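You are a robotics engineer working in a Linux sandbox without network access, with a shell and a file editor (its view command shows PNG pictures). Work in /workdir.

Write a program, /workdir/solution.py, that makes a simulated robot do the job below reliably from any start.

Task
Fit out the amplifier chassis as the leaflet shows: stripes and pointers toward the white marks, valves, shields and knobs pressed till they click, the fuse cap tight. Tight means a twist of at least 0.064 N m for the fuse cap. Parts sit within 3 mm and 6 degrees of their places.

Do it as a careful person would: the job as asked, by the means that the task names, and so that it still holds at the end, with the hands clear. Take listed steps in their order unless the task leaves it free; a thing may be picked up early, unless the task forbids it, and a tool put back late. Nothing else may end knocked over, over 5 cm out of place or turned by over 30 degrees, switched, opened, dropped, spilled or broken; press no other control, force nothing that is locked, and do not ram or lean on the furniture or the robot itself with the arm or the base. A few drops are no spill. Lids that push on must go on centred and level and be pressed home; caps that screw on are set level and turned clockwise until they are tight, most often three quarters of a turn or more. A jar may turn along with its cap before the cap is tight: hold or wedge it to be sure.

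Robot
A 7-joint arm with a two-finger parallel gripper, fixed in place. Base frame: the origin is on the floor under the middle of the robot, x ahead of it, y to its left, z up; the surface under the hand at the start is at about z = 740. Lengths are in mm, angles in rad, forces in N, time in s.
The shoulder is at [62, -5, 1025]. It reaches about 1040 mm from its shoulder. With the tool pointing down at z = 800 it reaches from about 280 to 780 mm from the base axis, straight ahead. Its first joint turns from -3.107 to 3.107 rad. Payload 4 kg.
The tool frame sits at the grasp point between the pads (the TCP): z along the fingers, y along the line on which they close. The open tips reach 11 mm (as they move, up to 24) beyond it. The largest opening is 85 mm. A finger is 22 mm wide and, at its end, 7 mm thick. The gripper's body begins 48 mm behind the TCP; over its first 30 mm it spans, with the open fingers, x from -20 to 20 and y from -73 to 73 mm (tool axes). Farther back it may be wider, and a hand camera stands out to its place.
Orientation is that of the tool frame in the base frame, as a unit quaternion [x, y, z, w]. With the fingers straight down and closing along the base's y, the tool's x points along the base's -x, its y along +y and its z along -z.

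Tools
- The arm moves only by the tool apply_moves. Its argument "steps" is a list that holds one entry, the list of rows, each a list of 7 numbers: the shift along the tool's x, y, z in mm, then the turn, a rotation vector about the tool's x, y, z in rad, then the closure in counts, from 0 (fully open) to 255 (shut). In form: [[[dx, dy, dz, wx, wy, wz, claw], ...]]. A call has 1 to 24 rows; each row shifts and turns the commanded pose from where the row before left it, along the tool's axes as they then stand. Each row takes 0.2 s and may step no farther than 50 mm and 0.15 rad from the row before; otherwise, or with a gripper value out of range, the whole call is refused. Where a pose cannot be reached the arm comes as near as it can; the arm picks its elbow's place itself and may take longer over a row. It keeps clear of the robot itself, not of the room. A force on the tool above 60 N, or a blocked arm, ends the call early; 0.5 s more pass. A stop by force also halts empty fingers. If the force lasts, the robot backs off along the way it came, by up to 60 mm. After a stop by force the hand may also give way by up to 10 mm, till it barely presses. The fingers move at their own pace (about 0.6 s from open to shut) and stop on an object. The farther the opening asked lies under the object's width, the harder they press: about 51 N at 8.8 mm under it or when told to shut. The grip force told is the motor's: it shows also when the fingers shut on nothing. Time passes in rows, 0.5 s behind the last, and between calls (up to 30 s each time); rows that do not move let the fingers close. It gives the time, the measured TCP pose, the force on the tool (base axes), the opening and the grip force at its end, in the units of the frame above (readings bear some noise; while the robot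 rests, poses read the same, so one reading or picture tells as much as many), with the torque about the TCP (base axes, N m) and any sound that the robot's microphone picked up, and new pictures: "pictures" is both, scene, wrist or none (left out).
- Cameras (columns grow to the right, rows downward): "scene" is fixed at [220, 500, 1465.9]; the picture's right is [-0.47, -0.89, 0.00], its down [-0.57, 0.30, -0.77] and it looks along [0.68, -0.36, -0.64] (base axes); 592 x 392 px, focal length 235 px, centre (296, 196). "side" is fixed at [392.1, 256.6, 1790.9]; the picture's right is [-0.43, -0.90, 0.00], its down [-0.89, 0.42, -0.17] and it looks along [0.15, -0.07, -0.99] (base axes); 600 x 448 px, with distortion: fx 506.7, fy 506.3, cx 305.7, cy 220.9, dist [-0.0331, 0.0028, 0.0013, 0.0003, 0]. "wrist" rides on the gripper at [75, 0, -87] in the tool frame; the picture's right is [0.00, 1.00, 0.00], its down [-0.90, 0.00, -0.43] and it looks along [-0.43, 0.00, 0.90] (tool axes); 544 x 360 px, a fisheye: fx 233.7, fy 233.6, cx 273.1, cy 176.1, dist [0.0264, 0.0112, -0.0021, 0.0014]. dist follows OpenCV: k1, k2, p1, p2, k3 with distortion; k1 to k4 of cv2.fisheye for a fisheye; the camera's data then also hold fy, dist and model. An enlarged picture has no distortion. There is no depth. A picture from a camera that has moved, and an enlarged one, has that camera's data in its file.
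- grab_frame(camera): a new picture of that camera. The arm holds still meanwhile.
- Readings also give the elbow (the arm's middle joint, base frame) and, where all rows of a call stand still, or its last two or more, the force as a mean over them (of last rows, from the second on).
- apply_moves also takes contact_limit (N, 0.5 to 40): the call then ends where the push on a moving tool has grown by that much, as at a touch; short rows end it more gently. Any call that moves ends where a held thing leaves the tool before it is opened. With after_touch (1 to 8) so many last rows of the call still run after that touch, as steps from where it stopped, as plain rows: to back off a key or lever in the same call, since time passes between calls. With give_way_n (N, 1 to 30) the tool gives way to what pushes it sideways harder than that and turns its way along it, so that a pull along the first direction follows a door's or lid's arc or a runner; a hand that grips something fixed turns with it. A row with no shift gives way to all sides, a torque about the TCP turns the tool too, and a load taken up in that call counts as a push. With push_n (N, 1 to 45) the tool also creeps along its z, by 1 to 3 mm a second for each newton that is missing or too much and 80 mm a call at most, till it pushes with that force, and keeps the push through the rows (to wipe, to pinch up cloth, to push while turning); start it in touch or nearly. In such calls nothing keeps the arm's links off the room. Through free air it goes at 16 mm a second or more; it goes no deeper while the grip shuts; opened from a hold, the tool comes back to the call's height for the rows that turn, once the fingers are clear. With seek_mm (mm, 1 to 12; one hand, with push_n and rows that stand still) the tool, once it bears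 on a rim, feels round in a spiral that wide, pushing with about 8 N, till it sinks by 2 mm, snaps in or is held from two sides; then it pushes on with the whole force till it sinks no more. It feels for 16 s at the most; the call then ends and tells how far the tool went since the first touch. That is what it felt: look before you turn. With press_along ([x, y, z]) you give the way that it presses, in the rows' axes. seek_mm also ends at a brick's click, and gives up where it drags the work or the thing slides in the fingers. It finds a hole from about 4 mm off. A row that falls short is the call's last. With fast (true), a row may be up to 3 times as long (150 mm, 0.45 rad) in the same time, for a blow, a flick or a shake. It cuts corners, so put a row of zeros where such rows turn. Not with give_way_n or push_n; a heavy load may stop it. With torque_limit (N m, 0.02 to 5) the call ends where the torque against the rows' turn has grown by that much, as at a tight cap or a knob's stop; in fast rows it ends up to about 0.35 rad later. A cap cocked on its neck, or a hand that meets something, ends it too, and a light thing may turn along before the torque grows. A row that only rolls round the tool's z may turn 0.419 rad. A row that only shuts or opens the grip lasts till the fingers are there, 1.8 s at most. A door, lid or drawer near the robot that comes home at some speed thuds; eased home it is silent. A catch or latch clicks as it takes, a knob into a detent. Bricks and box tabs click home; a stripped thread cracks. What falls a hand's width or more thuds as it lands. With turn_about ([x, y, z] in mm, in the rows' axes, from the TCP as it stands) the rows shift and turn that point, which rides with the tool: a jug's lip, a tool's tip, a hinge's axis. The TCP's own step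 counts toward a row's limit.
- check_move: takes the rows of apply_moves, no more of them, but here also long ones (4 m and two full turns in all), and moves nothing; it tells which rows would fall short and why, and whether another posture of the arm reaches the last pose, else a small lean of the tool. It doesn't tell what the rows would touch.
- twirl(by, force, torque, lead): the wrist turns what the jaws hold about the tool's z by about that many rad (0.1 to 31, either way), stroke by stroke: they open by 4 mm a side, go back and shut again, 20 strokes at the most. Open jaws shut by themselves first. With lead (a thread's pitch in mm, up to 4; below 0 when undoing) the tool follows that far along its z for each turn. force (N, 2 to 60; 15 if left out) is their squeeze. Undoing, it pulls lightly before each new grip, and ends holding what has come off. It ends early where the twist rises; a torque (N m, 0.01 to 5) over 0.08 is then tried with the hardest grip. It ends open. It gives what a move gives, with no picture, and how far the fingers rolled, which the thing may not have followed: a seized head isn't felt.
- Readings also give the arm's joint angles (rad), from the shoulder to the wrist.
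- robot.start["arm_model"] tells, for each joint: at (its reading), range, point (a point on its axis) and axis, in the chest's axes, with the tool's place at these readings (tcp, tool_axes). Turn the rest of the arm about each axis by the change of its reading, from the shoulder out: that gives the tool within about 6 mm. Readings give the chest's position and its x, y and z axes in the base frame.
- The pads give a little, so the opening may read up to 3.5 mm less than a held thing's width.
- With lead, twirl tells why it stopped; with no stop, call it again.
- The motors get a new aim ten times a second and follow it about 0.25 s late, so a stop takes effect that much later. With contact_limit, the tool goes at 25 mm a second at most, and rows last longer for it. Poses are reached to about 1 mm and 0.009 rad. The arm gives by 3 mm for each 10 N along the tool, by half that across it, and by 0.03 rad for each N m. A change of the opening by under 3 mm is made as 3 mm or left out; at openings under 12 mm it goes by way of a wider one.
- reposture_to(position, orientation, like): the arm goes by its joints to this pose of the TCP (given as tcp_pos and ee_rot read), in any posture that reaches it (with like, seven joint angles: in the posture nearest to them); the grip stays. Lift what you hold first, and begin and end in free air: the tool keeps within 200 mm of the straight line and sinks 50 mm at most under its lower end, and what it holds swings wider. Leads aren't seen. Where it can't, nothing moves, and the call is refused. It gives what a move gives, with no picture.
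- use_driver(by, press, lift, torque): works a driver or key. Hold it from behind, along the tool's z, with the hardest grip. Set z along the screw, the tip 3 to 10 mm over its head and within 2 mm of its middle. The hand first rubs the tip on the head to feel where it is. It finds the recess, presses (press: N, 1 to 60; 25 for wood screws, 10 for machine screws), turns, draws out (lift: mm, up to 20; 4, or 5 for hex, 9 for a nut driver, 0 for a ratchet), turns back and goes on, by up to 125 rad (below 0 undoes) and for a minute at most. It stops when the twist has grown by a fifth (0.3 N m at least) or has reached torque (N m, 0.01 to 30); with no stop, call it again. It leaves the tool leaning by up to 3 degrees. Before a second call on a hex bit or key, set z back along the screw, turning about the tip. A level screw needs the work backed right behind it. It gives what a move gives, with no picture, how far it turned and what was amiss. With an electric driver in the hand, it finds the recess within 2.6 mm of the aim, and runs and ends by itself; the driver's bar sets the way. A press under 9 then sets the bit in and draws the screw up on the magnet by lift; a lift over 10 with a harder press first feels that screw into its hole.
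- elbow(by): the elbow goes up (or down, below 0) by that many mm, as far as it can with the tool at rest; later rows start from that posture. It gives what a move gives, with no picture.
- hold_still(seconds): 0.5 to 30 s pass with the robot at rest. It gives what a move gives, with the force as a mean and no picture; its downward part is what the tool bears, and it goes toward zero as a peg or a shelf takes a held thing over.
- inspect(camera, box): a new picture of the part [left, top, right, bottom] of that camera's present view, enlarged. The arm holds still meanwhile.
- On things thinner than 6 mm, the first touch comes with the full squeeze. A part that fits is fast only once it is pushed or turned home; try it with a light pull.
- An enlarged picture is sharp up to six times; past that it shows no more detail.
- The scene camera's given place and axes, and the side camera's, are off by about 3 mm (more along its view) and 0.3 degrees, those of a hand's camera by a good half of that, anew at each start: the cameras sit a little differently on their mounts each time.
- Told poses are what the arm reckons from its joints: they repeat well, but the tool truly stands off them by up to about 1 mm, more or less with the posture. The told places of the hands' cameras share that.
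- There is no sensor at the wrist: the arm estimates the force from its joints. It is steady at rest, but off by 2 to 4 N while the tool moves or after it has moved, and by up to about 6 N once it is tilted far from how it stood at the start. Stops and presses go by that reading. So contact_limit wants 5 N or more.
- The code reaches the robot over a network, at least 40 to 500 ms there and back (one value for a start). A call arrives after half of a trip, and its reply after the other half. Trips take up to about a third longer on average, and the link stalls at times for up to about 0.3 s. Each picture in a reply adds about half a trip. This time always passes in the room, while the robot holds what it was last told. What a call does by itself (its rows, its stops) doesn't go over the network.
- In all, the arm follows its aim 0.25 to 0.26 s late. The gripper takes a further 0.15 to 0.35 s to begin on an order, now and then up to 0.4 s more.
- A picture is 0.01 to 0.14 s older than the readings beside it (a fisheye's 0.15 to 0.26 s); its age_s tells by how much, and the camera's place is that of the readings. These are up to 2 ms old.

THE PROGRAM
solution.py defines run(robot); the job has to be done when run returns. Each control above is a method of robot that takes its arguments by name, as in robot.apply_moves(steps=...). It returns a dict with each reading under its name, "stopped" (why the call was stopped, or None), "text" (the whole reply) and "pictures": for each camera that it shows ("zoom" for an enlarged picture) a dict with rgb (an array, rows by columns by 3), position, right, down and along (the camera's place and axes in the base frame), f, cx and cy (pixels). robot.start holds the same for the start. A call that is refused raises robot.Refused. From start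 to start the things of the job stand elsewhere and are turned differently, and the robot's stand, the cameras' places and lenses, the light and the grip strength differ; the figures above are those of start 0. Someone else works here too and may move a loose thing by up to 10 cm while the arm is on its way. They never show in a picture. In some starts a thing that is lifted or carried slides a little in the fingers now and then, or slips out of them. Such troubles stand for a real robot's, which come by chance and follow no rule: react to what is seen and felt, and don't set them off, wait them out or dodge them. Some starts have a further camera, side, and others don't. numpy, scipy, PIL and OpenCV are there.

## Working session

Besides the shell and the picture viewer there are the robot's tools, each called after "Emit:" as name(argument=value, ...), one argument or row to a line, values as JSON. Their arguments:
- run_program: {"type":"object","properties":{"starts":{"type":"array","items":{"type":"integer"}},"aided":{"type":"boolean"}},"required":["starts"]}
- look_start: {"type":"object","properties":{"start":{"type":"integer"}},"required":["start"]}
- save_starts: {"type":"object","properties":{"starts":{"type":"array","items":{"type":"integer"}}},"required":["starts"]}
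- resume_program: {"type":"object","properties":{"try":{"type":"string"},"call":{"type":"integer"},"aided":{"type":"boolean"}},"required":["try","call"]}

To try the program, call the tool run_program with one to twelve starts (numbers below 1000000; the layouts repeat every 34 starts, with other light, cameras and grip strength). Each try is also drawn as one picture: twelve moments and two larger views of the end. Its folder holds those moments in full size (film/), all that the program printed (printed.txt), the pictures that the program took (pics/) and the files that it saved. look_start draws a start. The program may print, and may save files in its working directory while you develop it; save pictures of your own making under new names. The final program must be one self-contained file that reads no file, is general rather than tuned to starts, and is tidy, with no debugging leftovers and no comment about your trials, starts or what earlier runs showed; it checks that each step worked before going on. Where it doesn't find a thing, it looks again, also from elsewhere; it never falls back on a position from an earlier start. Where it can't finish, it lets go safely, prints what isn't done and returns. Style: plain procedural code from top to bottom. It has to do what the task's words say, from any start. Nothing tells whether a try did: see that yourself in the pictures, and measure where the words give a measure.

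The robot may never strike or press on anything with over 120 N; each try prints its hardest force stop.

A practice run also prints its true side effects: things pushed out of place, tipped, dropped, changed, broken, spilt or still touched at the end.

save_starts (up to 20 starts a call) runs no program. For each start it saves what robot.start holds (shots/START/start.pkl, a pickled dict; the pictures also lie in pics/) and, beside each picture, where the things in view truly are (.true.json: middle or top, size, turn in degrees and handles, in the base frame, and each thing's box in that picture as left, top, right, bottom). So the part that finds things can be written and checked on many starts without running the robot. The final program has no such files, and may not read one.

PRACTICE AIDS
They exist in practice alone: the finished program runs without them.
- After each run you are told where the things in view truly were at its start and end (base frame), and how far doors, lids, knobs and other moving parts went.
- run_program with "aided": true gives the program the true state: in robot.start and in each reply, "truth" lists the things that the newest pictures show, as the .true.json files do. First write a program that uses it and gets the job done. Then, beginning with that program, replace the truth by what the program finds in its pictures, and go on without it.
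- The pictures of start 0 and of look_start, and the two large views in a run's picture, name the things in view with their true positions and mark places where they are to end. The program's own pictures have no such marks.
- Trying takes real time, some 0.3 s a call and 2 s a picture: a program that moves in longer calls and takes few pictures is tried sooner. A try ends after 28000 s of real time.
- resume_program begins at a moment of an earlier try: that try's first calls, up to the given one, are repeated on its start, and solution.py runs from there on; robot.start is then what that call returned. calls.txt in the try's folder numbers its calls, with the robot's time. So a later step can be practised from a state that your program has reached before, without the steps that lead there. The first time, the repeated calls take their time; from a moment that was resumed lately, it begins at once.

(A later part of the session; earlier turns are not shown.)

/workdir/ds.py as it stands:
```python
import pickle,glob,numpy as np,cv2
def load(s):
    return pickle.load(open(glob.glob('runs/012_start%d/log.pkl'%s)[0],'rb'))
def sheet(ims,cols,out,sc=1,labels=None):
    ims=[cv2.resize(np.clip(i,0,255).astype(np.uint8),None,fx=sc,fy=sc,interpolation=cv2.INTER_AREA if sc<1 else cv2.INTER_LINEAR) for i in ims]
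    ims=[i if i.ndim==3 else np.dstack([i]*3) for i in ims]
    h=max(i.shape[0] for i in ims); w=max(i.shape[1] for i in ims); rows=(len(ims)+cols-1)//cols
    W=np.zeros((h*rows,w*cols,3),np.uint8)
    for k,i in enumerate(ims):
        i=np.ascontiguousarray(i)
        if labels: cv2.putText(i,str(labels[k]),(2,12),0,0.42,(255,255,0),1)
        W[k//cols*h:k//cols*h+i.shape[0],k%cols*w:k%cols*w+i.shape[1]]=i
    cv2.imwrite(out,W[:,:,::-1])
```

```bash
cd /workdir; cat src/i_work.py dev.py
```

```text
# ---------------------------------------------------------------- handling the parts

def widest_opening(tool, width, solids):
    """How far the fingers can open around a part of that width."""
    openings = np.minimum(width + np.array([12, 9, 7, 5]), 85)
    return next((opening for opening in openings if hand_room(tool[None], opening, solids)[0] > 2), openings[-1])


def approach(tool):
    """Goes from above to a tool pose, the last stretch along the fingers. Tells whether it got there, or all but."""
    if not any(move(tool @ pose(-back * Z), step=10, contact_limit=9)['stopped'] for back in (40, 8)):
        settle(tool)
    if state['reply']['stopped']:
        note('met', (inverse(tool) @ state['tool'])[:3, 3], state['reply']['ft_force'])
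        send([[0, 0, -1.5, 0, 0, 0]])
    return np.linalg.norm(state['tool'][:3, 3] - tool[:3, 3]) < 3


def reach_for(part, hold, width):
    """Brings the open fingers round the part, after a last look at it. Gives the part's pose in the tool's frame."""
    kind, tool = part['kind'], part['pose'] @ hold
    for looks in range(2):
        set_fingers(widest_opening(tool, width, scene_solids(part)))
        go_near(tool, 40, 0)
        seen = still_there(part, [snap(centre_of(part), LENGTH[kind] + 60)], 0.5 * LIKELY[kind])
        if seen is not None:
            tool = shifted(tool, (carry(seen, middle_of(kind)) - centre_of(part)) * (0.8, 0.8, 0))
        if seen is not None or looks:
            break
        if still_there(part, close_views(part, 2), 0.8 * SURE[kind]) is None:
            examine(part)
            raise Trouble('the %s is no longer where it was' % kind)
    if not approach(tool):
        withdraw(40, 0)
        examine(part)
        raise Trouble('the hand met something on its way to the %s' % kind)
    return shifted(inverse(hold), (inverse(state['tool']) @ tool)[:3, 3] * (1, 0, 1))


def pick(part, grasp):
    table = grasps(part['kind'])
    hold, width = table['tool'][grasp], table['width'][grasp[1]]
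    grip, opening = reach_for(part, hold, width), state['opening']
    gripped = set_fingers(0)['gripper_width']
    note('gripped', part['kind'], gripped, width)
    if not width - 3.6 < gripped < width + 3:
        set_fingers(opening)
        withdraw(40, 0)
        examine(part)
        raise Trouble('the fingers did not close on the %s as planned' % part['kind'])
    state.update({'held': part, 'grip': grip, 'hold width': width})
    withdraw(0, 40)


def measure_grip(trust):
    """Looks at how the part sits between the fingers. A slip has to suit the picture that many times better than none."""
    kind, place = state['held']['kind'], state['tool'] @ state['grip']
    views = [snap(carry(place, middle_of(kind)), LENGTH[kind] + 40)]
    cover(views, [])
    tool, pads = views[0]['tool'], (tip_reach(state['hold width']) - 8) * Z
    best = refine(kind, (tool @ state['grip'])[None], views, [1.5, 1, 1, 0.7, 0.5, 0.4, 0.4],
                  freedom_of((0.8, 0.4, 0.8), (0.004, 0.012, 0.004), tool[:3, :3]))
    x, z, swing = grid(np.arange(-12, 13, 3), np.arange(-18, 19, 3), np.arange(-88, 89, 8) * DEG).T
    seeds = tool @ pose(pads + np.c_[x, 0 * x, z], spin(swing, Y)) @ pose(-pads) @ state['grip']
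    best = np.r_[best, sift(kind, seeds, views, 1.5, 0.4, 60, freedom_of((2, 0.3, 2), (0.004, 0.06, 0.004), tool[:3, :3]))[:4]]
    grips, merit = inverse(tool) @ best, merit_of(kind, best, views, 0.4)
    slides = carry(inverse(grips), pads) - carry(inverse(state['grip']), pads)
    merit /= 1 + np.sum((slides / (14, 14, 40)) ** 2, 1)
    plain = (merit > 0.2) & ((side_view(kind, grips) > 22 * DEG) | (LENGTH[kind] < 30))
    choice = np.argmax(np.r_[trust * merit[0], (merit * plain)[1:]])
    note('grip', kind, merit[:3], choice, side_view(kind, grips[choice]) / DEG, inverse(state['grip']) @ grips[choice], best[choice], views)
    if plain[choice]:
        state['grip'] = grips[choice]


def foot_height(place):
    return ((state['tool'] @ state['grip'])[:3, 3] - place[:3, 3])[2]


def let_go(place):
    """Opens the fingers, leaves the part at that place, and backs away."""
    part = state['held']
    set_fingers(widest_opening(state['tool'], state['hold width'], scene_solids()))
    part['pose'], state['held'] = place, None
    withdraw(40, 0)


def tool_for(place, rolls_freely):
    """The tool pose that brings the held part to the place, turned as little as may be."""
    if rolls_freely:
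        off = place[:3, :3].T @ (state['tool'] @ state['grip'])[:3, :3]
        place = place @ pose(axes=spin(np.arctan2(off[1, 0] - off[0, 1], off[0, 0] + off[1, 1])))
    tool = place @ inverse(state['grip'])
    if hand_room(tool[None], state['hold width'], scene_solids())[0] < -1 or joints_like(tool, joints_now())[1][0] < 0:
        raise Trouble('the %s has shifted too far in the fingers' % state['held']['kind'])
    return tool


def put_down(place):
    part = state['held']
    go_near(place @ inverse(state['grip']), 0, 30)
    measure_grip(1.4)
    tool = tool_for(place, False)
    move(shifted(tool, 8 * Z), step=10, contact_limit=9)
    move(shifted(tool, -6 * Z), step=1.5, contact_limit=7)
    check_hold()
    note('put down', foot_height(place), state['reply']['ft_force'])
    let_go(state['tool'] @ state['grip'])
    if not examine(part):
        raise Trouble('the %s did not stay where it was put' % part['kind'])


def sight_seat(seat):
    """The seat's pose as it shows from where the hand is; None if the chassis seems to have moved."""
    chassis, part = state['chassis'], state['held']
    views = [snap(carry(chassis['pose'], [0.8 * seat['at'][0], 0.4 * seat['at'][1], 0]), 240)]
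    cover(views, scene_solids(chassis)[1:] + solids_of(dict(part, pose=state['tool'] @ state['grip'])))
    fitted = refine('chassis', chassis['pose'][None], views, [2, 1.4, 1, 0.7, 0.5, 0.5], freedom_of((1.3, 1.3, 0.3), (0, 0, 0.003)))
    edges, _, shown = agreement('chassis', fitted, views, 0.7)
    note('chassis', edges, shown, (inverse(chassis['pose']) @ fitted[0])[:3, 3], fitted[0], views)
    if edges[0] > 0.15:
        return fitted[0] @ inverse(chassis['pose']) @ seat_pose(seat)
    return seat_pose(seat) if edges[0] > 0.5 * shown[0] else None


def enter(place, kind, feel):
    """Lowers the held part into its place and presses it home, feeling round for the way in if told to. Tells whether it clicked."""
    tool = tool_for(place, kind not in KEYED)
    move(shifted(tool, (ENTRY[kind] + 12) * Z), step=10, contact_limit=9)
    settle(shifted(tool, (ENTRY[kind] + 5) * Z))
    state['heard'] = ''
    move(shifted(tool, -2 * (kind != 'fuse') * Z), step=4, contact_limit=7)
    note('touched', foot_height(place))
    if feel and foot_height(place) > ENTERED[kind] - 1:
        down = (-state['tool'][2, :3]).tolist()
        send([[0] * 6], push_n=10, seek_mm=feel, press_along=down)
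        note('sought', foot_height(place), state['reply']['stopped'], state['reply'].get('the tool went since the first touch'))
        send([[0] * 6] * 4, push_n=2, press_along=down)
    check_hold()
    if kind in ('fuse', 'cap'):
        return press(tool[2, 3] + 2.5, -np.inf)
    return press(tool[2, 3] - 4, tool[2, 3] + ENTERED[kind])


def install(seat, place):
    """Takes the held part to its seat and leaves it there, pressed home if the grip allows."""
    part, kind, hold = state['held'], seat['kind'], inverse(seat_pose(seat)) @ place
    for attempt in range(3):
        if not attempt or place is None:
            go_near(seat_pose(seat) @ hold @ inverse(state['grip']), 0, ENTRY[kind] + 20)
        measure_grip(1.15 if attempt else 1.4)
        place = sight_seat(seat)
        if place is None:
            relocate(state['chassis'])
            continue
        clicked = enter(place, kind, (0, 3, 5)[attempt])
        if not clicked:
            measure_grip(1.15 if kind not in ('fuse', 'cap') else 1.6)
        off = inverse(place) @ state['tool'] @ state['grip']
        note('height', clicked, off)
        if clicked or (-8 < off[2, 3] < ENTERED[kind] - 1 and np.hypot(off[0, 3], off[1, 3]) < 2.8 and off[2, 2] > 0.99):
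            let_go(place)
            part['seat'], seat['part'], seat['done'] = seat, part, clicked
            return
        withdraw(0, ENTRY[kind] + 15)
    raise Trouble('the %s would not go into its seat' % kind)


def press_from_above(seat):
    """Presses a part that sits loosely in its seat with the shut finger tips."""
    part = seat['part']
    tools, merit = (array[0] for array in tip_poses(carry(part['pose'], LENGTH[part['kind']] * Z)[None], 0.0))
    gaps = hand_room(shifted(tools, -3 * Z), 0, scene_solids(*[other['part'] for other in state['seats'] if other['at'] == seat['at']]))
    merit = np.where(gaps > 1, merit + 0.2 * gaps + best_joints(tools, scene_solids(), 30)[1], -np.inf)
    if not np.isfinite(merit.max()):
        return
    tool = tools[np.argmax(merit)]
    set_fingers(0)
    go_near(tool, 0, 30)
    settle(shifted(tool, 6 * Z))
    state['heard'] = ''
    if move(shifted(tool, -3 * Z), step=2, contact_limit=7)['stopped']:
        seat['done'] = press(tool[2, 3] - 8, np.inf)
    withdraw(0, 30)


def tighten(seat):
    """Screws the cap down till it is tight."""
    part, table = seat['part'], grasps('cap')
    wanted = (table['hold'] == 0) & (table['tool'][..., 2, 2] < -0.999)
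    merit = grasp_merit('cap', shifted(part['pose'], -4 * Z), scene_solids(part), 30, wanted) + table['worth']
    if not np.isfinite(merit.max()):
        raise Trouble('the cap is out of reach')
    reach_for(part, table['tool'][np.unravel_index(np.argmax(merit), merit.shape)], 18.3)
    rolled = 0.0
    for _ in range(3):
        reply = take_in(state['robot'].twirl(by=14, force=20, torque=0.1, lead=1.5))
        rolled += reply.get('fingers rolled', 0)
        note('twirl', reply.get('fingers rolled'), reply['stopped'], reply.get('heard'))
        if reply['stopped']:
            break
    seat['done'] = 'twist' in str(reply['stopped']) and rolled > 4
    state['opening'] = 30
    withdraw(0, 40)


def finish(seat):
    """Completes a part that has been left in its seat."""
    part = state['busy with'] = seat['part']
    if not examine(part) or np.linalg.norm(part['pose'][:3, 3] - seat_pose(seat)[:3, 3]) > 5 or not stands(part):
        part['seat'] = seat['part'] = None
        raise Trouble('the %s is not in its seat' % part['kind'])
    if part['kind'] == 'fuse':
        seat['done'] = True
    elif part['kind'] == 'cap':
        tighten(seat)
    else:
        press_from_above(seat)
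    if not seat['done']:
        part['seat'] = seat['part'] = None
        raise Trouble('the %s did not go home' % part['kind'])


def push_out(part):
    plan = plan_push(part)
    if plan is None:
        lose(part, centre_of(part))
        raise Trouble('the hand cannot get at the %s' % part['kind'])
    tool, shift = plan
    note('push', shift, tool)
    set_fingers(0)
    go_near(tool, 40, 0)
    if approach(tool):
        move(shifted(tool, shift), step=5, contact_limit=14)
        note('pushed', state['reply']['stopped'], state['tool'][:3, 3] - tool[:3, 3])
        move(shifted(state['tool'], -3 * unit(shift)))
    centre = centre_of(part) + 0.8 * (state['tool'][:3, 3] - tool[:3, 3]) * (1, 1, 0)
    withdraw(40, 0)
    lose(part, centre)


def advance(seats):
    """Does the next thing that brings a part nearer to one of these open seats."""
    for seat in seats:
        if seat['part'] is not None:
            return finish(seat)
    kinds = [seat['kind'] for seat in seats]
    for part in state['parts']:
        if ONLY and part['kind'] not in ONLY: continue
        while part['pose'] is None and (part['hunts'] < 2 or part['kind'] in kinds) and hunt(part):
            pass
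    parts = sorted((part for part in located() if part['seat'] is None and part['kind'] in kinds),
                   key=lambda part: (part['moves'], stands(part)))
    if not parts:
        return False
    for direct in (True, False):
        for part in parts:
            plan = plan_move(part, seats, direct)
            if plan is not None and (not direct or plan[0] > -1 - part['moves']):
                return carry_out(part, *plan)
    part = min(parts, key=lambda part: part['mishaps'])
    points = carry(part['pose'], skin(part['kind']))
    for other in located():
        if other is not part and other['seat'] is None and not stands(other) and min(distance(points, s).min() for s in solids_of(other)) < 20:
            plan = plan_move(other, [], False)
            if plan is not None:
                return carry_out(other, *plan)
    state['busy with'] = part
    push_out(part)
    part['mishaps'] += 0.5


def carry_out(part, merit, grasp, place, seat):
    note('plan', part['kind'], merit, grasp, grasps(part['kind'])['tool'][grasp], seat and seat['at'])
    state['busy with'] = part
    part['moves'] += 1
    pick(part, grasp)
    if seat is None:
        put_down(place)
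    else:
        install(seat, place)


def free_the_hand():
    """Lays down whatever the hand holds, as gently as it can, and raises the hand."""
    part = state['held']
    if part is not None:
        for spot in free_spots(state['tool'][:3, 3], 3):
            options = pose(spot, ROLLS[:, None] @ spin(np.arange(-90, 91, 15) * DEG, X) @ state['tool'][:3, :3]).reshape(-1, 4, 4)
            options = shifted(options, -(carry(options @ state['grip'], skin(part['kind']))[..., 2].min(1) - spot[2])[:, None] * Z)
            tilt = abs((options @ state['grip'])[:, 2, 2])
            merit = best_joints(options, scene_solids(), 40, joints_now())[1] - 6 * np.minimum(tilt, np.sqrt(np.maximum(1 - tilt ** 2, 0)))
            merit[hand_room(options, min(state['hold width'] + 8, 85), scene_solids()) < 1] = -np.inf
            if np.isfinite(merit.max()):
                try:
                    go_near(options[np.argmax(merit)], 0, 30)
                    break
                except Trouble:
                    pass
    if state['held'] is not None:
        move(shifted(state['tool'], -250 * Z), step=5, contact_limit=7)
        let_go(state['tool'] @ state['grip'])
        examine(part)
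    withdraw(0, 0)


def begin(robot):
    seats = [dict(kind=kind, at=at, part=None, done=False) for kind, places in (
        ('rectifier', BIG_SOCKETS[2:]), ('power', BIG_SOCKETS[:2]), ('preamp', SMALL_SOCKETS), ('shield', SMALL_SOCKETS),
        ('fuse', [HOLDER]), ('cap', [HOLDER]), ('knob', SHAFTS)) for at in places]
    parts = [dict(kind=seat['kind'], pose=None, seat=None, mishaps=0, moves=0) for seat in seats]
    fixtures = {name: dict(kind=name, pose=None) for name in FIXTURES}
    state.clear()
    state.update(fixtures, robot=robot, seats=seats, parts=parts, things=list(fixtures.values()) + parts, cloths=[], held=None,
                 opening=85, heard='', table=TABLE, headroom=290, lens=robot.start['pictures']['wrist'], eye_fix=np.eye(4),
                 aspects={}, grasps={}, dice=np.random.default_rng(0))
    state['hold width'], state['busy with'] = 0, parts[0]
    take_in(robot.start)
    state['shoulder'] = np.array(robot.start['chest position']) + robot.start['arm_model']['point'][0][0] * X
    state['eye'] = inverse(state['tool']) @ camera_pose(state['lens'])


def work():
    for kinds in (('rectifier', 'power'), ('preamp',), ('shield',), ('fuse',), ('cap',), ('knob',)):
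        if ONLY and kinds[0] not in ONLY: continue
        for _ in range(30):
            seats = [seat for seat in state['seats'] if seat['kind'] in kinds and not seat['done']
                     and all(other['done'] for other in state['seats'] if other['at'] == seat['at'] and other['kind'] == UNDER.get(seat['kind']))]
            checkpoint()
            try:
                if not seats or advance(seats) is False:
                    break
            except Trouble as trouble:
                print('Trying again: %s.' % trouble)
                state['busy with']['mishaps'] += 1
                free_the_hand()


UNDER = {'shield': 'preamp', 'cap': 'fuse'}


def run(robot):
    begin(robot)
    try:
        if not restore():
            survey()
        work()
    except (Trouble, robot.Refused) as trouble:
        print('Stopping: %s.' % trouble)
    free_the_hand()
    for seat in state['seats']:
        if not seat['done']:
            print('Not done: the %s at %s on the chassis.' % (seat['kind'], seat['at']))

import pickle,time,os,cProfile,pstats,resource
np.set_printoptions(precision=2,suppress=True,linewidth=200)
LOG=[]; CALLS=[0]; T0=time.time(); _print=print
class DevStop(BaseException): pass
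def print(*a):
    LOG.append(' '.join(map(str,a)))
    with open('log.txt','a') as f: f.write(LOG[-1]+'\n')
    if not LOG[-1].startswith(('#','Trying','Not done')): _print(*a)
def fmt(a):
    if isinstance(a,np.ndarray) and a.shape==(4,4): return '<%.1f %.1f %.1f z(%.2f %.2f %.2f) yaw%.1f>'%(*a[:3,3],*a[:3,2],np.arctan2(a[1,0],a[0,0])/DEG)
    if isinstance(a,(float,np.floating)): return '%.2f'%a
    if isinstance(a,tuple): return ','.join(map(str,a))
    return str(a)[:90]
def note(tag,*a):
    n=len(LOG)
    if a and isinstance(a[-1],list) and a[-1] and isinstance(a[-1][0],dict):
        V=a[-1]; a=a[:-1]; kind='chassis' if tag=='chassis' else a[0]; T=a[-1]; ims=[]
        for v in V:
            im=v['rgb']; im=np.ascontiguousarray((255*np.clip(im/np.percentile(im[::4,::4],99.5),0,1)**.8).astype(np.uint8))
            local,asp=aspect_in(v,kind,T[None]); px,sh=in_view(v,carry(local[0],aspects(kind)[0][asp[0]][:,:3]))
            for p,s in zip(px,sh):
                if abs(p).max()<5000: cv2.circle(im,tuple(int(round(x*8)) for x in p),11,(0,255,255) if s else (255,0,255),-1,cv2.LINE_AA,3)
            ims.append(cv2.resize(im,(400,400),interpolation=cv2.INTER_AREA))
        cv2.imwrite('n%03d.jpg'%n,np.hstack(ims)[:,:,::-1])
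        pickle.dump(dict(tag=tag,kind=kind,pose=T,grey=state['grey'],grip=state.get('grip'),views=[{k:(x.astype(np.uint8) if k=='rgb' else x.astype(np.float16) if k=='depth' else x) for k,x in v.items() if k not in('lines','tints','busy')} for v in V]),open('n%03d.pkl'%n,'wb'))
    print('#%d c%d t%.0f r%.0f/%.0f'%(n,CALLS[0],state['reply']['time_s'],time.time()-T0,time.process_time()),tag,*map(fmt,a))
def checkpoint():
    pickle.dump({k:v for k,v in state.items() if k not in('robot','aspects','grasps','reply')},open('cp%03d.pkl'%CALLS[0],'wb'))
    note('checkpoint',resource.getrusage(0).ru_maxrss//1024)
def restore():
    robot=state['robot']; t0=robot.start['time_s']
    class W:
        Refused=robot.Refused; start=robot.start
        def __getattr__(s,n):
            def f(**k):
                if state['reply']['time_s']>t0+CAP or time.time()-T0>REAL or os.path.exists('/workdir/STOP'): raise DevStop()
                if n!='check_move': CALLS[0]+=1
                try: r=getattr(robot,n)(**k)
                except robot.Refused as e: note('REFUSED',n,str(e)[:90],joints_now(),np.array(k.get('like',[]))); raise
                if r.get('stopped') and not any(w in r['stopped'] for w in('as much as was asked','it sank','twist')): note('STOP',n,r['stopped'],np.array(r['tcp_pos']),np.array(r['ft_force']),np.array(r['joint angles']))
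                if r.get('heard') and r['heard']!='snap': note('HEARD',r['heard'])
                return r
            return f
    state['robot']=W()
    if RESUME and t0>0:
        keep=pickle.load(open(RESUME,'rb')); keep.pop('tool'); state.update(keep); CALLS[0]=int(RESUME.split('cp')[-1][:-4])
        return True
    return False
_run=run
def run(robot):
    P=cProfile.Profile()
    try: P.runcall(_run,robot) if PROFILE else _run(robot)
    except DevStop: print('Stopping: dev cap.')
    if PROFILE: P.dump_stats('prof.out')
    print('open:',' '.join(s['kind'] for s in state['seats'] if not s['done']),'t%.0f'%state['reply']['time_s'])
RESUME=None; CAP=3600; REAL=5400; PROFILE=False; ONLY=None
```

```bash
cd /workdir; export OMP_NUM_THREADS=1 OPENBLAS_NUM_THREADS=1; cat lg.sh; cat nsheet.py; cat off.py; cat ed.py; sh lg.sh 020 153 20 42; python3 nsheet.py 1 020_153:36,37,38
```

```text
# lg.sh run start from to : lines of a log
awk -v a=$3 -v b=$4 'NR>a && NR<=b+1' /workdir/runs/$1_start$2/log.txt | grep -v "checkpoint${5:+\|$5}" | sed 's/ r[0-9\/]* / /; s/-0\.00/0/g; s/0\.00/0/g; s/; the commanded pose.\{0,30\}//; s/  */ /g' | cut -c1-190
import sys,glob,cv2,numpy as np
# nsheet.py cols run_start:n,n,n ...
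cols=int(sys.argv[1]); T=[]
for a in sys.argv[2:]:
    d,ns=a.split(':'); d=glob.glob('/workdir/runs/'+d.replace('_','_start'))[0]
    for n in ns.split(','):
        im=cv2.imread('%s/n%03d.jpg'%(d,int(n)))
        for k in range(im.shape[1]//400):
            t=im[:,400*k:400*k+400].copy(); cv2.putText(t,n,(4,20),0,.6,(0,0,255),2); T.append(t)
while len(T)%cols: T.append(T[0]*0)
cv2.imwrite('/workdir/tmp/v.png',np.vstack([np.hstack(T[i:i+cols]) for i in range(0,len(T),cols)]))
# offline access to the program's functions
import glob,pickle,time,sys
for f in sorted(glob.glob('/workdir/src/*.py')): exec(compile(open(f).read(),f,'exec'))
from ds import load,sheet
np.set_printoptions(precision=2,suppress=True,linewidth=170)
state.update(aspects={},grasps={},grey=np.array([.08,-.2,4.7]),eye_fix=np.eye(4),table=740.,things=[],held=None,shoulder=np.array([62,-5,1025.]))
def overlay(view,items,box=None,gain=True):
    im=view['rgb']; im=np.ascontiguousarray((255*np.clip(im/np.percentile(im,99.5),0,1)**.8).astype(np.uint8))
    for kind,T in items:
        local,a=aspect_in(view,kind,T[None]); e=aspects(kind)[0][a[0]]
        px,sh=in_view(view,carry(local[0],e[:,:3]))
        for p,s in zip(px,sh):
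            if abs(p).max()<5000: cv2.circle(im,tuple(int(round(v*8)) for v in p),10,(0,255,255) if s else (255,0,255),-1,cv2.LINE_AA,3)
    return im
def views_of(L,pred):
    state['eye']=L['eye']
    return [make_view(p,w) for t,p,w in L['shots'] if t and pred(t)]
def truth_things(L):
    th={}
    for (k,c),t in L['truth'].items():
        c=np.array(c); R=spin(t['yaw']*DEG)
        if k=='chassis': th[k]=dict(kind=k,pose=pose([c[0],c[1],786],R))
        elif k in('rack','board'): th[k]=dict(kind=k,pose=pose([c[0],c[1],740],R))
        elif k=='leaflet': th[k]=dict(kind=k,pose=pose(np.array([c[0],c[1],740])-96*R[:,1],R))
    return th
import json
def start_views(s,cams=('scene',)):
    S=pickle.load(open('/workdir/shots/%d/start.pkl'%s,'rb')); V=[]
    for c in cams:
        p=S['pictures'][c]; rgb=p['rgb']
        if c=='side':
            K=np.array([[p['f'],0,p['cx']],[0,p['fy'],p['cy']],[0,0,1]]); rgb=cv2.undistort(rgb,K,np.array(p['dist']))
        V.append(dict(camera=camera_pose(p),f=p['f'],centre=np.array([p['cx'],p['cy']]),rgb=rgb.astype(np.float32),tool=pose([0,0,-999]),width=85))
    T={}
    for f in glob.glob('/workdir/shots/%d/pics/*.true.json'%s):
        d=json.load(open(f)); d=d if isinstance(d,list) else d.get('things',d)
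        for t in d:
            if t['name'] in KINDS: T[(KINDS[t['name']],tuple(t['centre']))]=t
    return V,dict(truth=T)
KINDS={'amplifier chassis':'chassis','power valve':'power','rectifier valve':'rectifier','preamp valve':'preamp','valve shield':'shield','pointer knob':'knob','fuse cap':'cap','cartridge fuse':'fuse','shield board':'board','valve rack':'rack','amplifier leaflet':'leaflet'}
from PIL import Image
def note(*a): pass
ONLY=None
state['eye']=pose([75,0,-87],np.array([[0,1,0],[-.9,0,-.43],[-.43,0,.9]]).T/np.array([1,.9974,.9974]))
def resume(d,c):
    state.update(pickle.load(open(glob.glob('/workdir/runs/%s/cp%03d.pkl'%(d,c))[0],'rb')))
def run_views(d,lo=0,hi=99):
    V=[]; w=json.load(open(d+'/pics/000_wrist.json'))
    state['eye']=pose([75,0,-87],np.array([[0,1,0],[-.9,0,-.43],[-.43,0,.9]]).T/np.array([1,.9974,.9974]))
    for f in sorted(glob.glob(d+'/pics/*zoom.json'))[lo:hi]:
        p=json.load(open(f)); p['rgb']=np.array(Image.open(f[:-4]+'png').convert('RGB')); V.append(make_view(p,85))
    return V
def noted(d,n):
    r=pickle.load(open(glob.glob('/workdir/runs/%s/n%03d.pkl'%(d,n))[0],'rb')); state['grey']=r['grey']
    for v in r['views']: v['rgb']=v['rgb'].astype(np.float32); v['depth']=v['depth'].astype(np.float32)
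    return r
def call_views(d,calls,width=85):
    d=glob.glob('/workdir/runs/'+d)[0]; V=[]
    for c in calls:
        f='%s/pics/%03d_zoom.'%(d,c+1); p=json.load(open(f+'json')); p['rgb']=np.array(Image.open(f+'png').convert('RGB')); V.append(make_view(p,width))
    return V
def show(V,items,out='tmp/v.png',cols=4,size=400):
    T=[cv2.resize(overlay(v,items),(size,size),interpolation=cv2.INTER_AREA)[:,:,::-1] for v in V]
    while len(T)%cols: T.append(T[0]*0)
    cv2.imwrite(out,np.vstack([np.hstack(T[i:i+cols]) for i in range(0,len(T),cols)]))
def sub(p,a,b,n=1):
    p='/workdir/'+p; s=open(p).read(); assert s.count(a)>=1,(p,a); open(p,'w').write(s.replace(a,b) if n==0 else s.replace(a,b,n))
def between(p,a,b,new):
    """replace from the start of a up to (not including) b"""
    p='/workdir/'+p; s=open(p).read(); i=s.index(a); j=s.index(b,i+1) if b else len(s); open(p,'w').write(s[:i]+new+s[j:])
def fn(p,name,new):
    """replace a whole top-level function"""
    import re
    p='/workdir/'+p; s=open(p).read(); i=s.index('def %s('%name); m=re.search(r'\n\n\n(?=\S)',s[i:]); j=i+m.start() if m else len(s)-1
    open(p,'w').write(s[:i]+new.strip('\n')+s[j:] if new.strip() else s[:i]+s[j+3:])
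#20 c64 t156 candidate shield 0.39 [ 694.29 -216.02 780.06]
#21 c75 t189 examine shield 0.26 <696.0 -216.5 748.5 z(0 0 1.00) yaw0.2>
#22 c84 t217 examine shield 0.27 <696.2 -216.5 748.6 z(0 0 1.00) yaw18.1>
#23 c84 t217 ends 0.13 [0.95 0.15 0.12 0.95 0.94 0.05 0.03 0.01 0.03 0. ] [ 0.62 0.81 0.82 0.62 0.41 -0.77 -0.89 -0.89 -0.77 -0.62]
#24 c86 t223 ends 0 [0.95 0.15 0.12 0.95 0.94 0.25 0.05 0.03 0.01 0.03 0. 0.02] [ 0.62 0.81 0.82 0.62 0.41 0.63 -0.77 -0.89 -0.89 -0.77 -0.62 -0.78]
#25 c88 t227 ends -0.16 [0.95 0.15 0.12 0.95 0.94 0.25 0.21 0.05 0.03 0.01 0.03 0. 0.02 0.02] [ 0.62 0.81 0.82 0.62 0.41 0.63 0.81 -0.77 -0.89 -0.89 -0.77 -0.62 -0.78 -0.89]
#26 c88 t227 candidate fuse 1.20 [ 528.92 -150.39 764.3 ]
#27 c98 t250 examine fuse 0.35 <526.7 -152.0 748.6 z(0.06 0.02 1.00) yaw-1.5>
#29 c98 t250 plan fuse 1.19 0,35 <0.0 1.0 50.6 z(0 -0.26 -0.97) yaw90.0> 143,-35
#30 c102 t260 still there fuse 0.35 2.20 <528.9 -151.9 748.2 z(0.05 0.02 1.00) yaw-1.4>
#31 c108 t268 gripped fuse 6.40 6.30
#32 c111 t275 grip fuse [0.05 0.3 0.25] 0 42.66 <-0.5 -0.1 0.1 z(0 0 1.00) yaw-0.0> <536.0 -37.2 839.0 z(0 0 1.00) yaw-96.0>
#33 c112 t275 chassis [0.66] [0.55] [ 1.15 0.49 -0.02] <587.0 98.2 787.4 z(0 0 1.00) yaw-96.1>
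#34 c117 t282 touched 0.36
#35 c119 t284 grip fuse [0.03 0.22 0.24] 0 42.71 <0.2 -0.2 0.2 z(0 0 1.00) yaw0.0> <536.2 -39.3 789.6 z(0 -0.01 1.00) yaw-96.2>
#36 c119 t284 height False <0.2 0.0 0.2 z(0.01 0 1.00) yaw-0.1>
#38 c130 t305 examine fuse 0.17 <535.4 -40.9 788.5 z(-0.03 0.01 1.00) yaw-96.8>
Trying again: the fuse is not in its seat.
#41 c140 t328 sweep chassis [537. -40. 740.] 55 <586.6 99.4 787.4 z(0 0 1.00) yaw-96.1>
#42 c140 t328 candidate power 0.13 [ 517.43 -131.31 783.02][ WARN:0@0.009] global loadsave.cpp:275 findDecoder imread_('/workdir/runs/020_start153/n036.jpg'): can't open/read file: check file path/integrity
Traceback (most recent call last):
  File "/workdir/nsheet.py", line 8, in <module>
    for k in range(im.shape[1]//400):
                   ^^^^^^^^
AttributeError: 'NoneType' object has no attribute 'shape'
```

View /workdir/tmp/v.png

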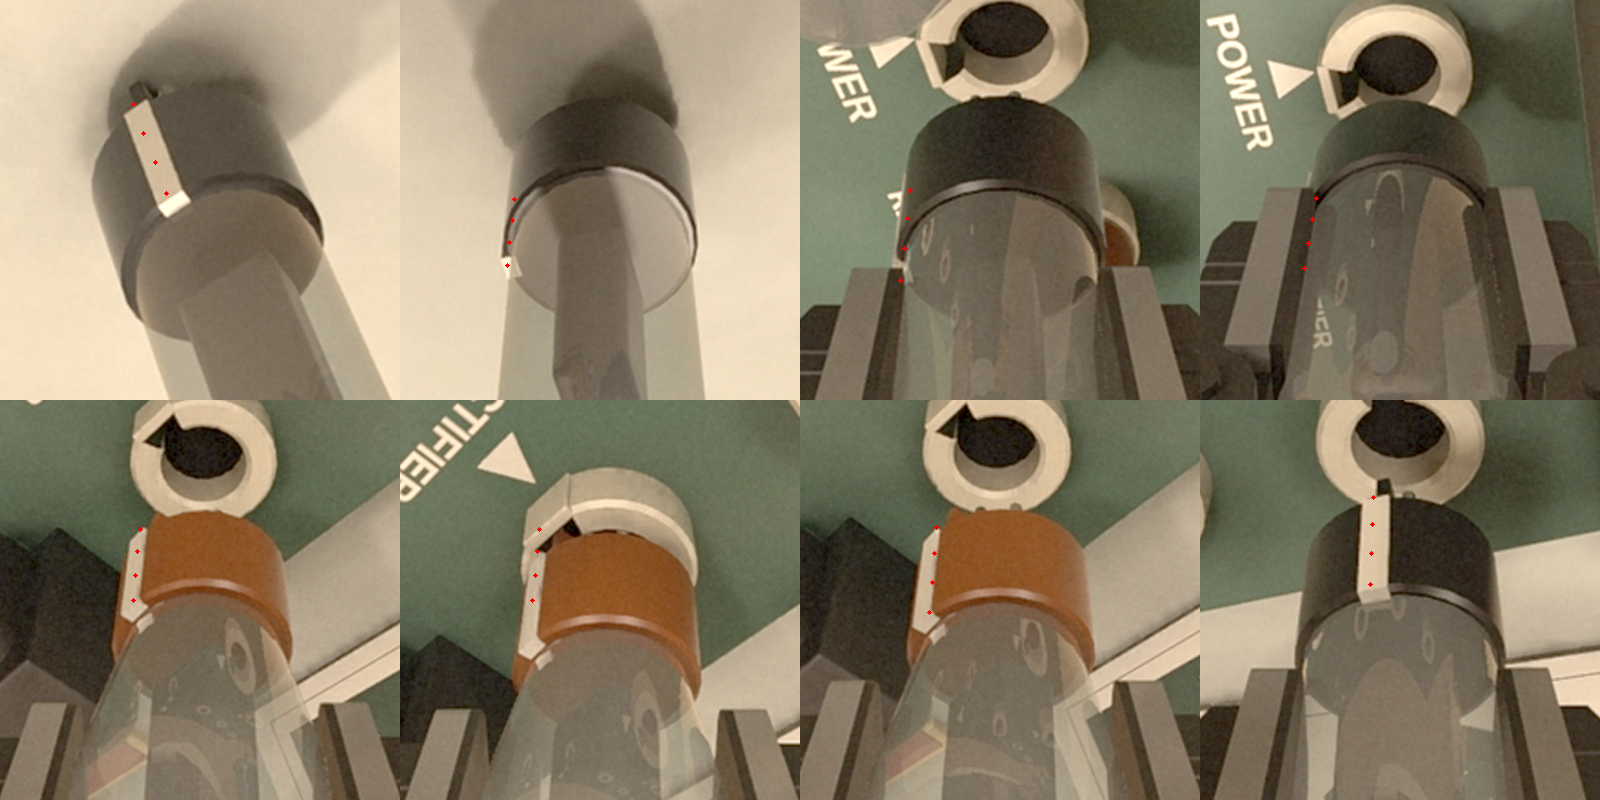

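```bash
cd /workdir; export OMP_NUM_THREADS=1 OPENBLAS_NUM_THREADS=1; python3 nsheet.py 4 020_153:38,32,35,27,24 2>&1 | tail -1;  python3 nsheet.py 4 020_153:38,32,35,27,22; sh lg.sh 020 153 250 282
```

```text
AttributeError: 'NoneType' object has no attribute 'shape'
#250 c741 t1787 lean 36 [ -1.1 -0.1 -10.3] [-5.1, -0.8, 30.0] 
#251 c742 t1788 lean 44 [ -0.8 0.1 -11.9] [-3.8, -1.5, 32.6] 
#252 c743 t1789 lean 44 [ -0.7 -0.1 -12.9] [-3.0, -2.3, 34.3] 
#253 c745 t1791 grip knob [0.08 0.18 0.06] 0 42.55 <0.1 -0.5 0.5 z(0 0 1.00) yaw0.0> <540.5 13.3 784.7 z(0 0 1.00) yaw-96.1>
#254 c745 t1791 height False <0.7 -0.3 -3.1 z(0 0 1.00) yaw0.1>
#256 c755 t1808 examine knob 0.56 <542.0 12.2 789.5 z(0.03 0.01 1.00) yaw-92.2>
#257 c762 t1824 lean 12 [-1. 0.1 -0.1] [-0.3, -0.4, 8.9] 
#258 c763 t1825 lean 20 [-0.6 0.2 -0.2] [-1.5, -0.9, 16.0] 
#259 c764 t1827 lean 28 [-0.7 0.2 -0.3] [-2.4, 0.0, 21.3] 
#260 c765 t1828 lean 36 [-0.6 0. -0.4] [-2.1, 0.1, 27.5] 
#261 c766 t1829 lean 44 [-1.1 0. -1.5] [-1.9, -0.7, 33.4] snap
#263 c768 t1832 plan knob 1.97 0,106 <0.0 16.2 34.0 z(0 0 -1.00) yaw90.0> 36,-35
#264 c773 t1839 still there knob 0.59 1.17 <654.9 -156.0 748.6 z(0.03 0.03 1.00) yaw-22.1>
#265 c779 t1847 gripped knob 9.70 9.40
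#266 c784 t1858 grip knob [0.08 0.24 0.26] 2 43.60 <0.7 -1.9 -1.9 z(0 -0.08 1.00) yaw0.1> <545.2 68.4 825.6 z(-0.08 0.01 1.00) yaw-96.0>
#267 c785 t1858 chassis [0.73] [0.75] [ 1.08 0.3 -0.05] <586.8 98.3 787.4 z(0 0 1.00) yaw-96.1>
#268 c790 t1866 touched 1.09
#269 c791 t1867 lean 12 [ 0.1 0. -0.4] [-0.5, -0.8, 15.3] 
#270 c792 t1868 lean 20 [ 0.1 -0.1 -0.5] [-0.8, -1.4, 20.1] 
#271 c793 t1870 lean 28 [ 0.5 0.1 -1.3] [-2.0, -1.6, 25.9] 
#272 c794 t1871 lean 36 [ 0.3 0.2 -1.9] [-1.6, -1.1, 31.8] 
#273 c795 t1872 lean 44 [ 1.1 0.1 -5.2] [0.9, -1.7, 31.3] 
#274 c797 t1874 grip knob [0.06 0.11 0.16] 0 43.70 <0.2 -0.2 0.2 z(0 0 1.00) yaw0.0> <548.1 66.6 784.1 z(0.01 0 1.00) yaw-96.0>
#275 c797 t1874 height False <0.4 0.9 -3.4 z(0 0 1.00) yaw0.1>
#277 c807 t1891 examine knob 0.56 <548.3 66.5 789.5 z(-0.01 0 1.00) yaw-93.9>
Trying again: the knob did not go home.
#280 c815 t1907 plan knob 1.23 0,140 <0.0 19.4 36.2 z(0 -0.50 -0.87) yaw90.0> 36,-35
#281 c818 t1915 still there knob 0.70 0.28 <548.3 66.3 789.6 z(-0.01 0 1.00) yaw-94.0>
#282 c824 t1923 gripped knob 9.90 9.40
```

View /workdir/tmp/v.png

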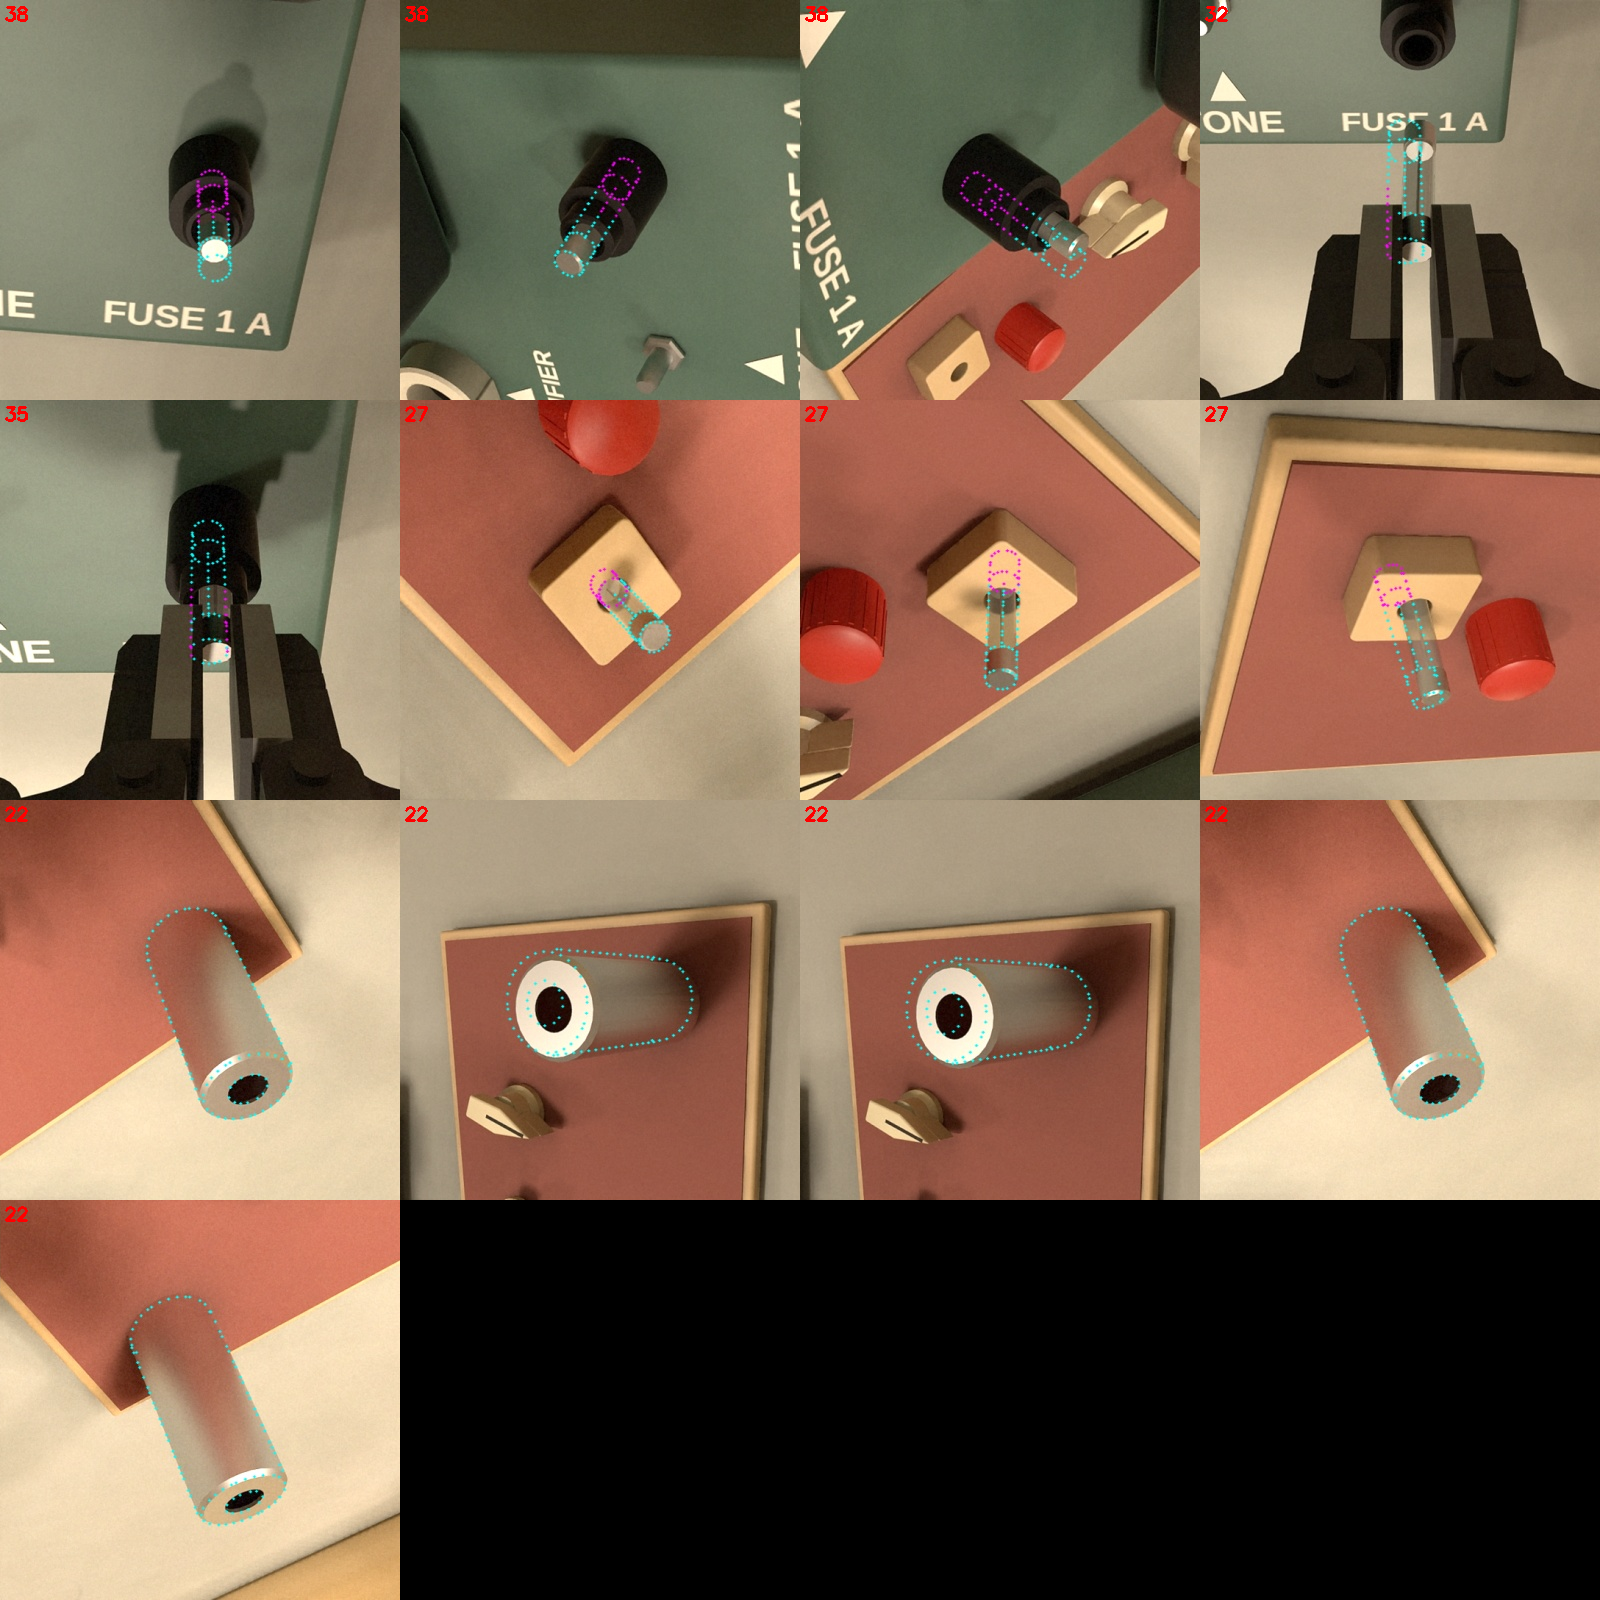

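```bash
cd /workdir; export OMP_NUM_THREADS=1 OPENBLAS_NUM_THREADS=1; grep -H calibrated runs/020_*/log.txt runs/019_*/log.txt | cut -c1-170; for s in 136 139 143 144 148 153; do echo $s; grep ' chassis \[' runs/020_start$s/log.txt | sed 's/.*chassis //; s/<.*//' | tr -s ' ' | cut -d']' -f3 | tr '\n' ' '; echo; done; ls runs/020_start153 | head -30; cat runs/020_start153/calls.txt | head -30
```

```text
runs/020_start136/log.txt:#4 c15 t43 r49/13 calibrated 3 <657.2 187.6 786.7 z(-0.00 0.00 1.00) yaw-91.8> [-1.98 -0.46 -1.9 ]
runs/020_start139/log.txt:#4 c15 t37 r55/13 calibrated 3 <640.0 55.1 786.9 z(0.00 0.00 1.00) yaw90.0> [-1.22  2.15  1.49]
runs/020_start143/log.txt:#4 c16 t45 r52/14 calibrated 3 <573.1 66.5 786.3 z(-0.00 0.00 1.00) yaw-88.2> [ 0.07 -0.82  1.8 ]
runs/020_start144/log.txt:#4 c15 t39 r52/13 calibrated 3 <573.3 106.5 785.7 z(-0.00 0.00 1.00) yaw-91.4> [ 0.04 -0.32  0.4 ]
runs/020_start148/log.txt:#4 c15 t43 r54/13 calibrated 3 <515.5 -461.2 786.6 z(-0.00 0.00 1.00) yaw131.6> [ 1.21  0.55 -2.15]
runs/020_start153/log.txt:#4 c16 t46 r60/13 calibrated 3 <586.6 99.4 787.4 z(0.00 -0.00 1.00) yaw-96.1> [-0.89  2.36 -0.72]
runs/019_start102/log.txt:#4 c15 t39 r78 calibrated 3 <656.6 188.0 786.6 z(-0.00 0.00 1.00) yaw-91.9> [0.95 2.81 2.63]
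runs/019_start103/log.txt:#4 c15 t39 r75 calibrated 3 <550.3 190.9 786.7 z(-0.00 0.00 1.00) yaw139.5> [-0.87  1.98 -0.82]
runs/019_start104/log.txt:#4 c16 t44 r75 calibrated 3 <499.7 -434.5 785.9 z(-0.00 -0.00 1.00) yaw-134.9> [-1.79 -0.39 -0.23]
runs/019_start105/log.txt:#4 c15 t41 r78 calibrated 3 <639.4 56.0 786.5 z(-0.00 0.00 1.00) yaw90.0> [ 0.42  1.06 -0.27]
runs/019_start106/log.txt:#4 c16 t47 r70 calibrated 3 <553.5 206.2 784.9 z(-0.00 0.00 1.00) yaw4.9> [0.37 0.82 0.84]
runs/019_start107/log.txt:#4 c15 t40 r79 calibrated 3 <701.5 37.8 785.7 z(0.00 0.00 1.00) yaw168.0> [-0.55  0.87 -2.09]
runs/019_start108/log.txt:#4 c15 t38 r66 calibrated 3 <556.4 186.9 786.6 z(0.00 -0.00 1.00) yaw128.3> [ 0.99  0.77 -1.92]
runs/019_start109/log.txt:#4 c15 t38 r77 calibrated 3 <573.4 68.1 786.3 z(-0.00 -0.00 1.00) yaw-88.3> [-0.06 -0.93 -2.57]
runs/019_start110/log.txt:#4 c15 t40 r74 calibrated 3 <572.4 104.8 786.7 z(-0.00 -0.00 1.00) yaw-91.4> [-1.45  0.92 -0.43]
runs/019_start112/log.txt:#4 c15 t43 r69 calibrated 3 <509.1 -485.7 786.7 z(-0.00 0.00 1.00) yaw-22.3> [-0.56  1.58 -1.98]
runs/019_start112/log.txt:#310 c947 t2462 r3995 calibrated 9 <616.5 -538.8 785.6 z(0.00 0.00 1.00) yaw-29.5> [-0.56  1.58 -1.98]
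runs/019_start112/log.txt:#924 c3506 t8682 r10200 calibrated 9 <500.5 -498.0 785.8 z(0.00 0.00 1.00) yaw-17.0> [-0.56  1.58 -1.98]
runs/019_start114/log.txt:#4 c15 t47 r83 calibrated 3 <516.3 -462.2 787.1 z(-0.00 0.00 1.00) yaw131.8> [ 0.31 -0.95  1.91]
runs/019_start119/log.txt:#4 c16 t48 r78 calibrated 3 <588.2 97.9 786.2 z(-0.00 -0.00 1.00) yaw-96.2> [-1.66  0.25 -0.41]
136
  [ 0.4 -0.08 -0.1   [-0.26 0.17 -0.03   [-0.37 0.33 -0.09   [-0.21 -0.21 0.04  [-0.2 -0.17 -0.03   [-0.22 -0.51 -0.04 
139
  [-1. -0.49 -0.03  [-0.71 -0.58 -0.06  [-0.83 -0.46 -0.07  [-0.7 -0.33 -0.   [-0.66 -0.5 -0.07  [-0.8 0.01 -0.09  [-1.05 -0.21 0.12  [-0.17 -1.05 0.04  [-0.12 -1.33 0.03   [ 0.17 -0.01 0.06 
143
  [-0.32 -0.09 0.01  [-0.29 -0.21 -0.1   [-0.27 -0.05 -0.03   [-0.44 -0.01 0.04  [-0.19 0.01 0.07  [-0.35 0.06 0.04  [-0.77 0.52 0.02  [-0.79 0.56 0.05  [0. 0.34 0.02 
144
  [0.32 0.88 0.04  [-0.11 0.94 0.06  [-0.06 1.08 0.11  [-0.02 1.28 0.01  [0.11 0.97 0.  
148
  [ 0.4 0.52 -0.09  [0.42 0.88 0.11  [ 0.43 0.32 -0.08  [ 0.48 0.1 -0.06  [ 0.39 -0. -0.07 
153
  [ 1.15 0.49 -0.02                     [ 1. 0.32 -0.06  [ 1.08 0.3 -0.05  [1.14 0.81 0.04 
calls.txt
cp098.pkl
cp122.pkl
cp131.pkl
cp713.pkl
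cp748.pkl
cp768.pkl
cp800.pkl
cp815.pkl
cp839.pkl
film
film.png
log.txt
n006.jpg
n006.pkl
n008.jpg
n008.pkl
n011.jpg
n011.pkl
n013.jpg
n013.pkl
n015.jpg
n015.pkl
n018.jpg
n018.pkl
n021.jpg
n021.pkl
n022.jpg
n022.pkl
n027.jpg
1 2.1 s apply_moves
2 6.0 s reposture_to
3 6.2 s inspect
4 11.3 s reposture_to
5 11.5 s inspect
6 15.1 s reposture_to
7 15.3 s inspect
8 17.8 s reposture_to
9 18.1 s inspect
10 31.1 s reposture_to
11 31.3 s inspect
12 34.9 s reposture_to
13 35.1 s inspect
14 40.6 s reposture_to
15 45.9 s reposture_to
16 46.2 s inspect
17 50.4 s reposture_to
18 50.6 s inspect
19 56.3 s reposture_to
20 56.5 s inspect
21 59.8 s reposture_to
22 60.0 s inspect
23 63.1 s reposture_to
24 63.3 s inspect
25 68.0 s reposture_to
26 68.2 s inspect
27 72.5 s reposture_to
28 72.7 s inspect
29 76.5 s reposture_to
30 76.8 s inspect
```

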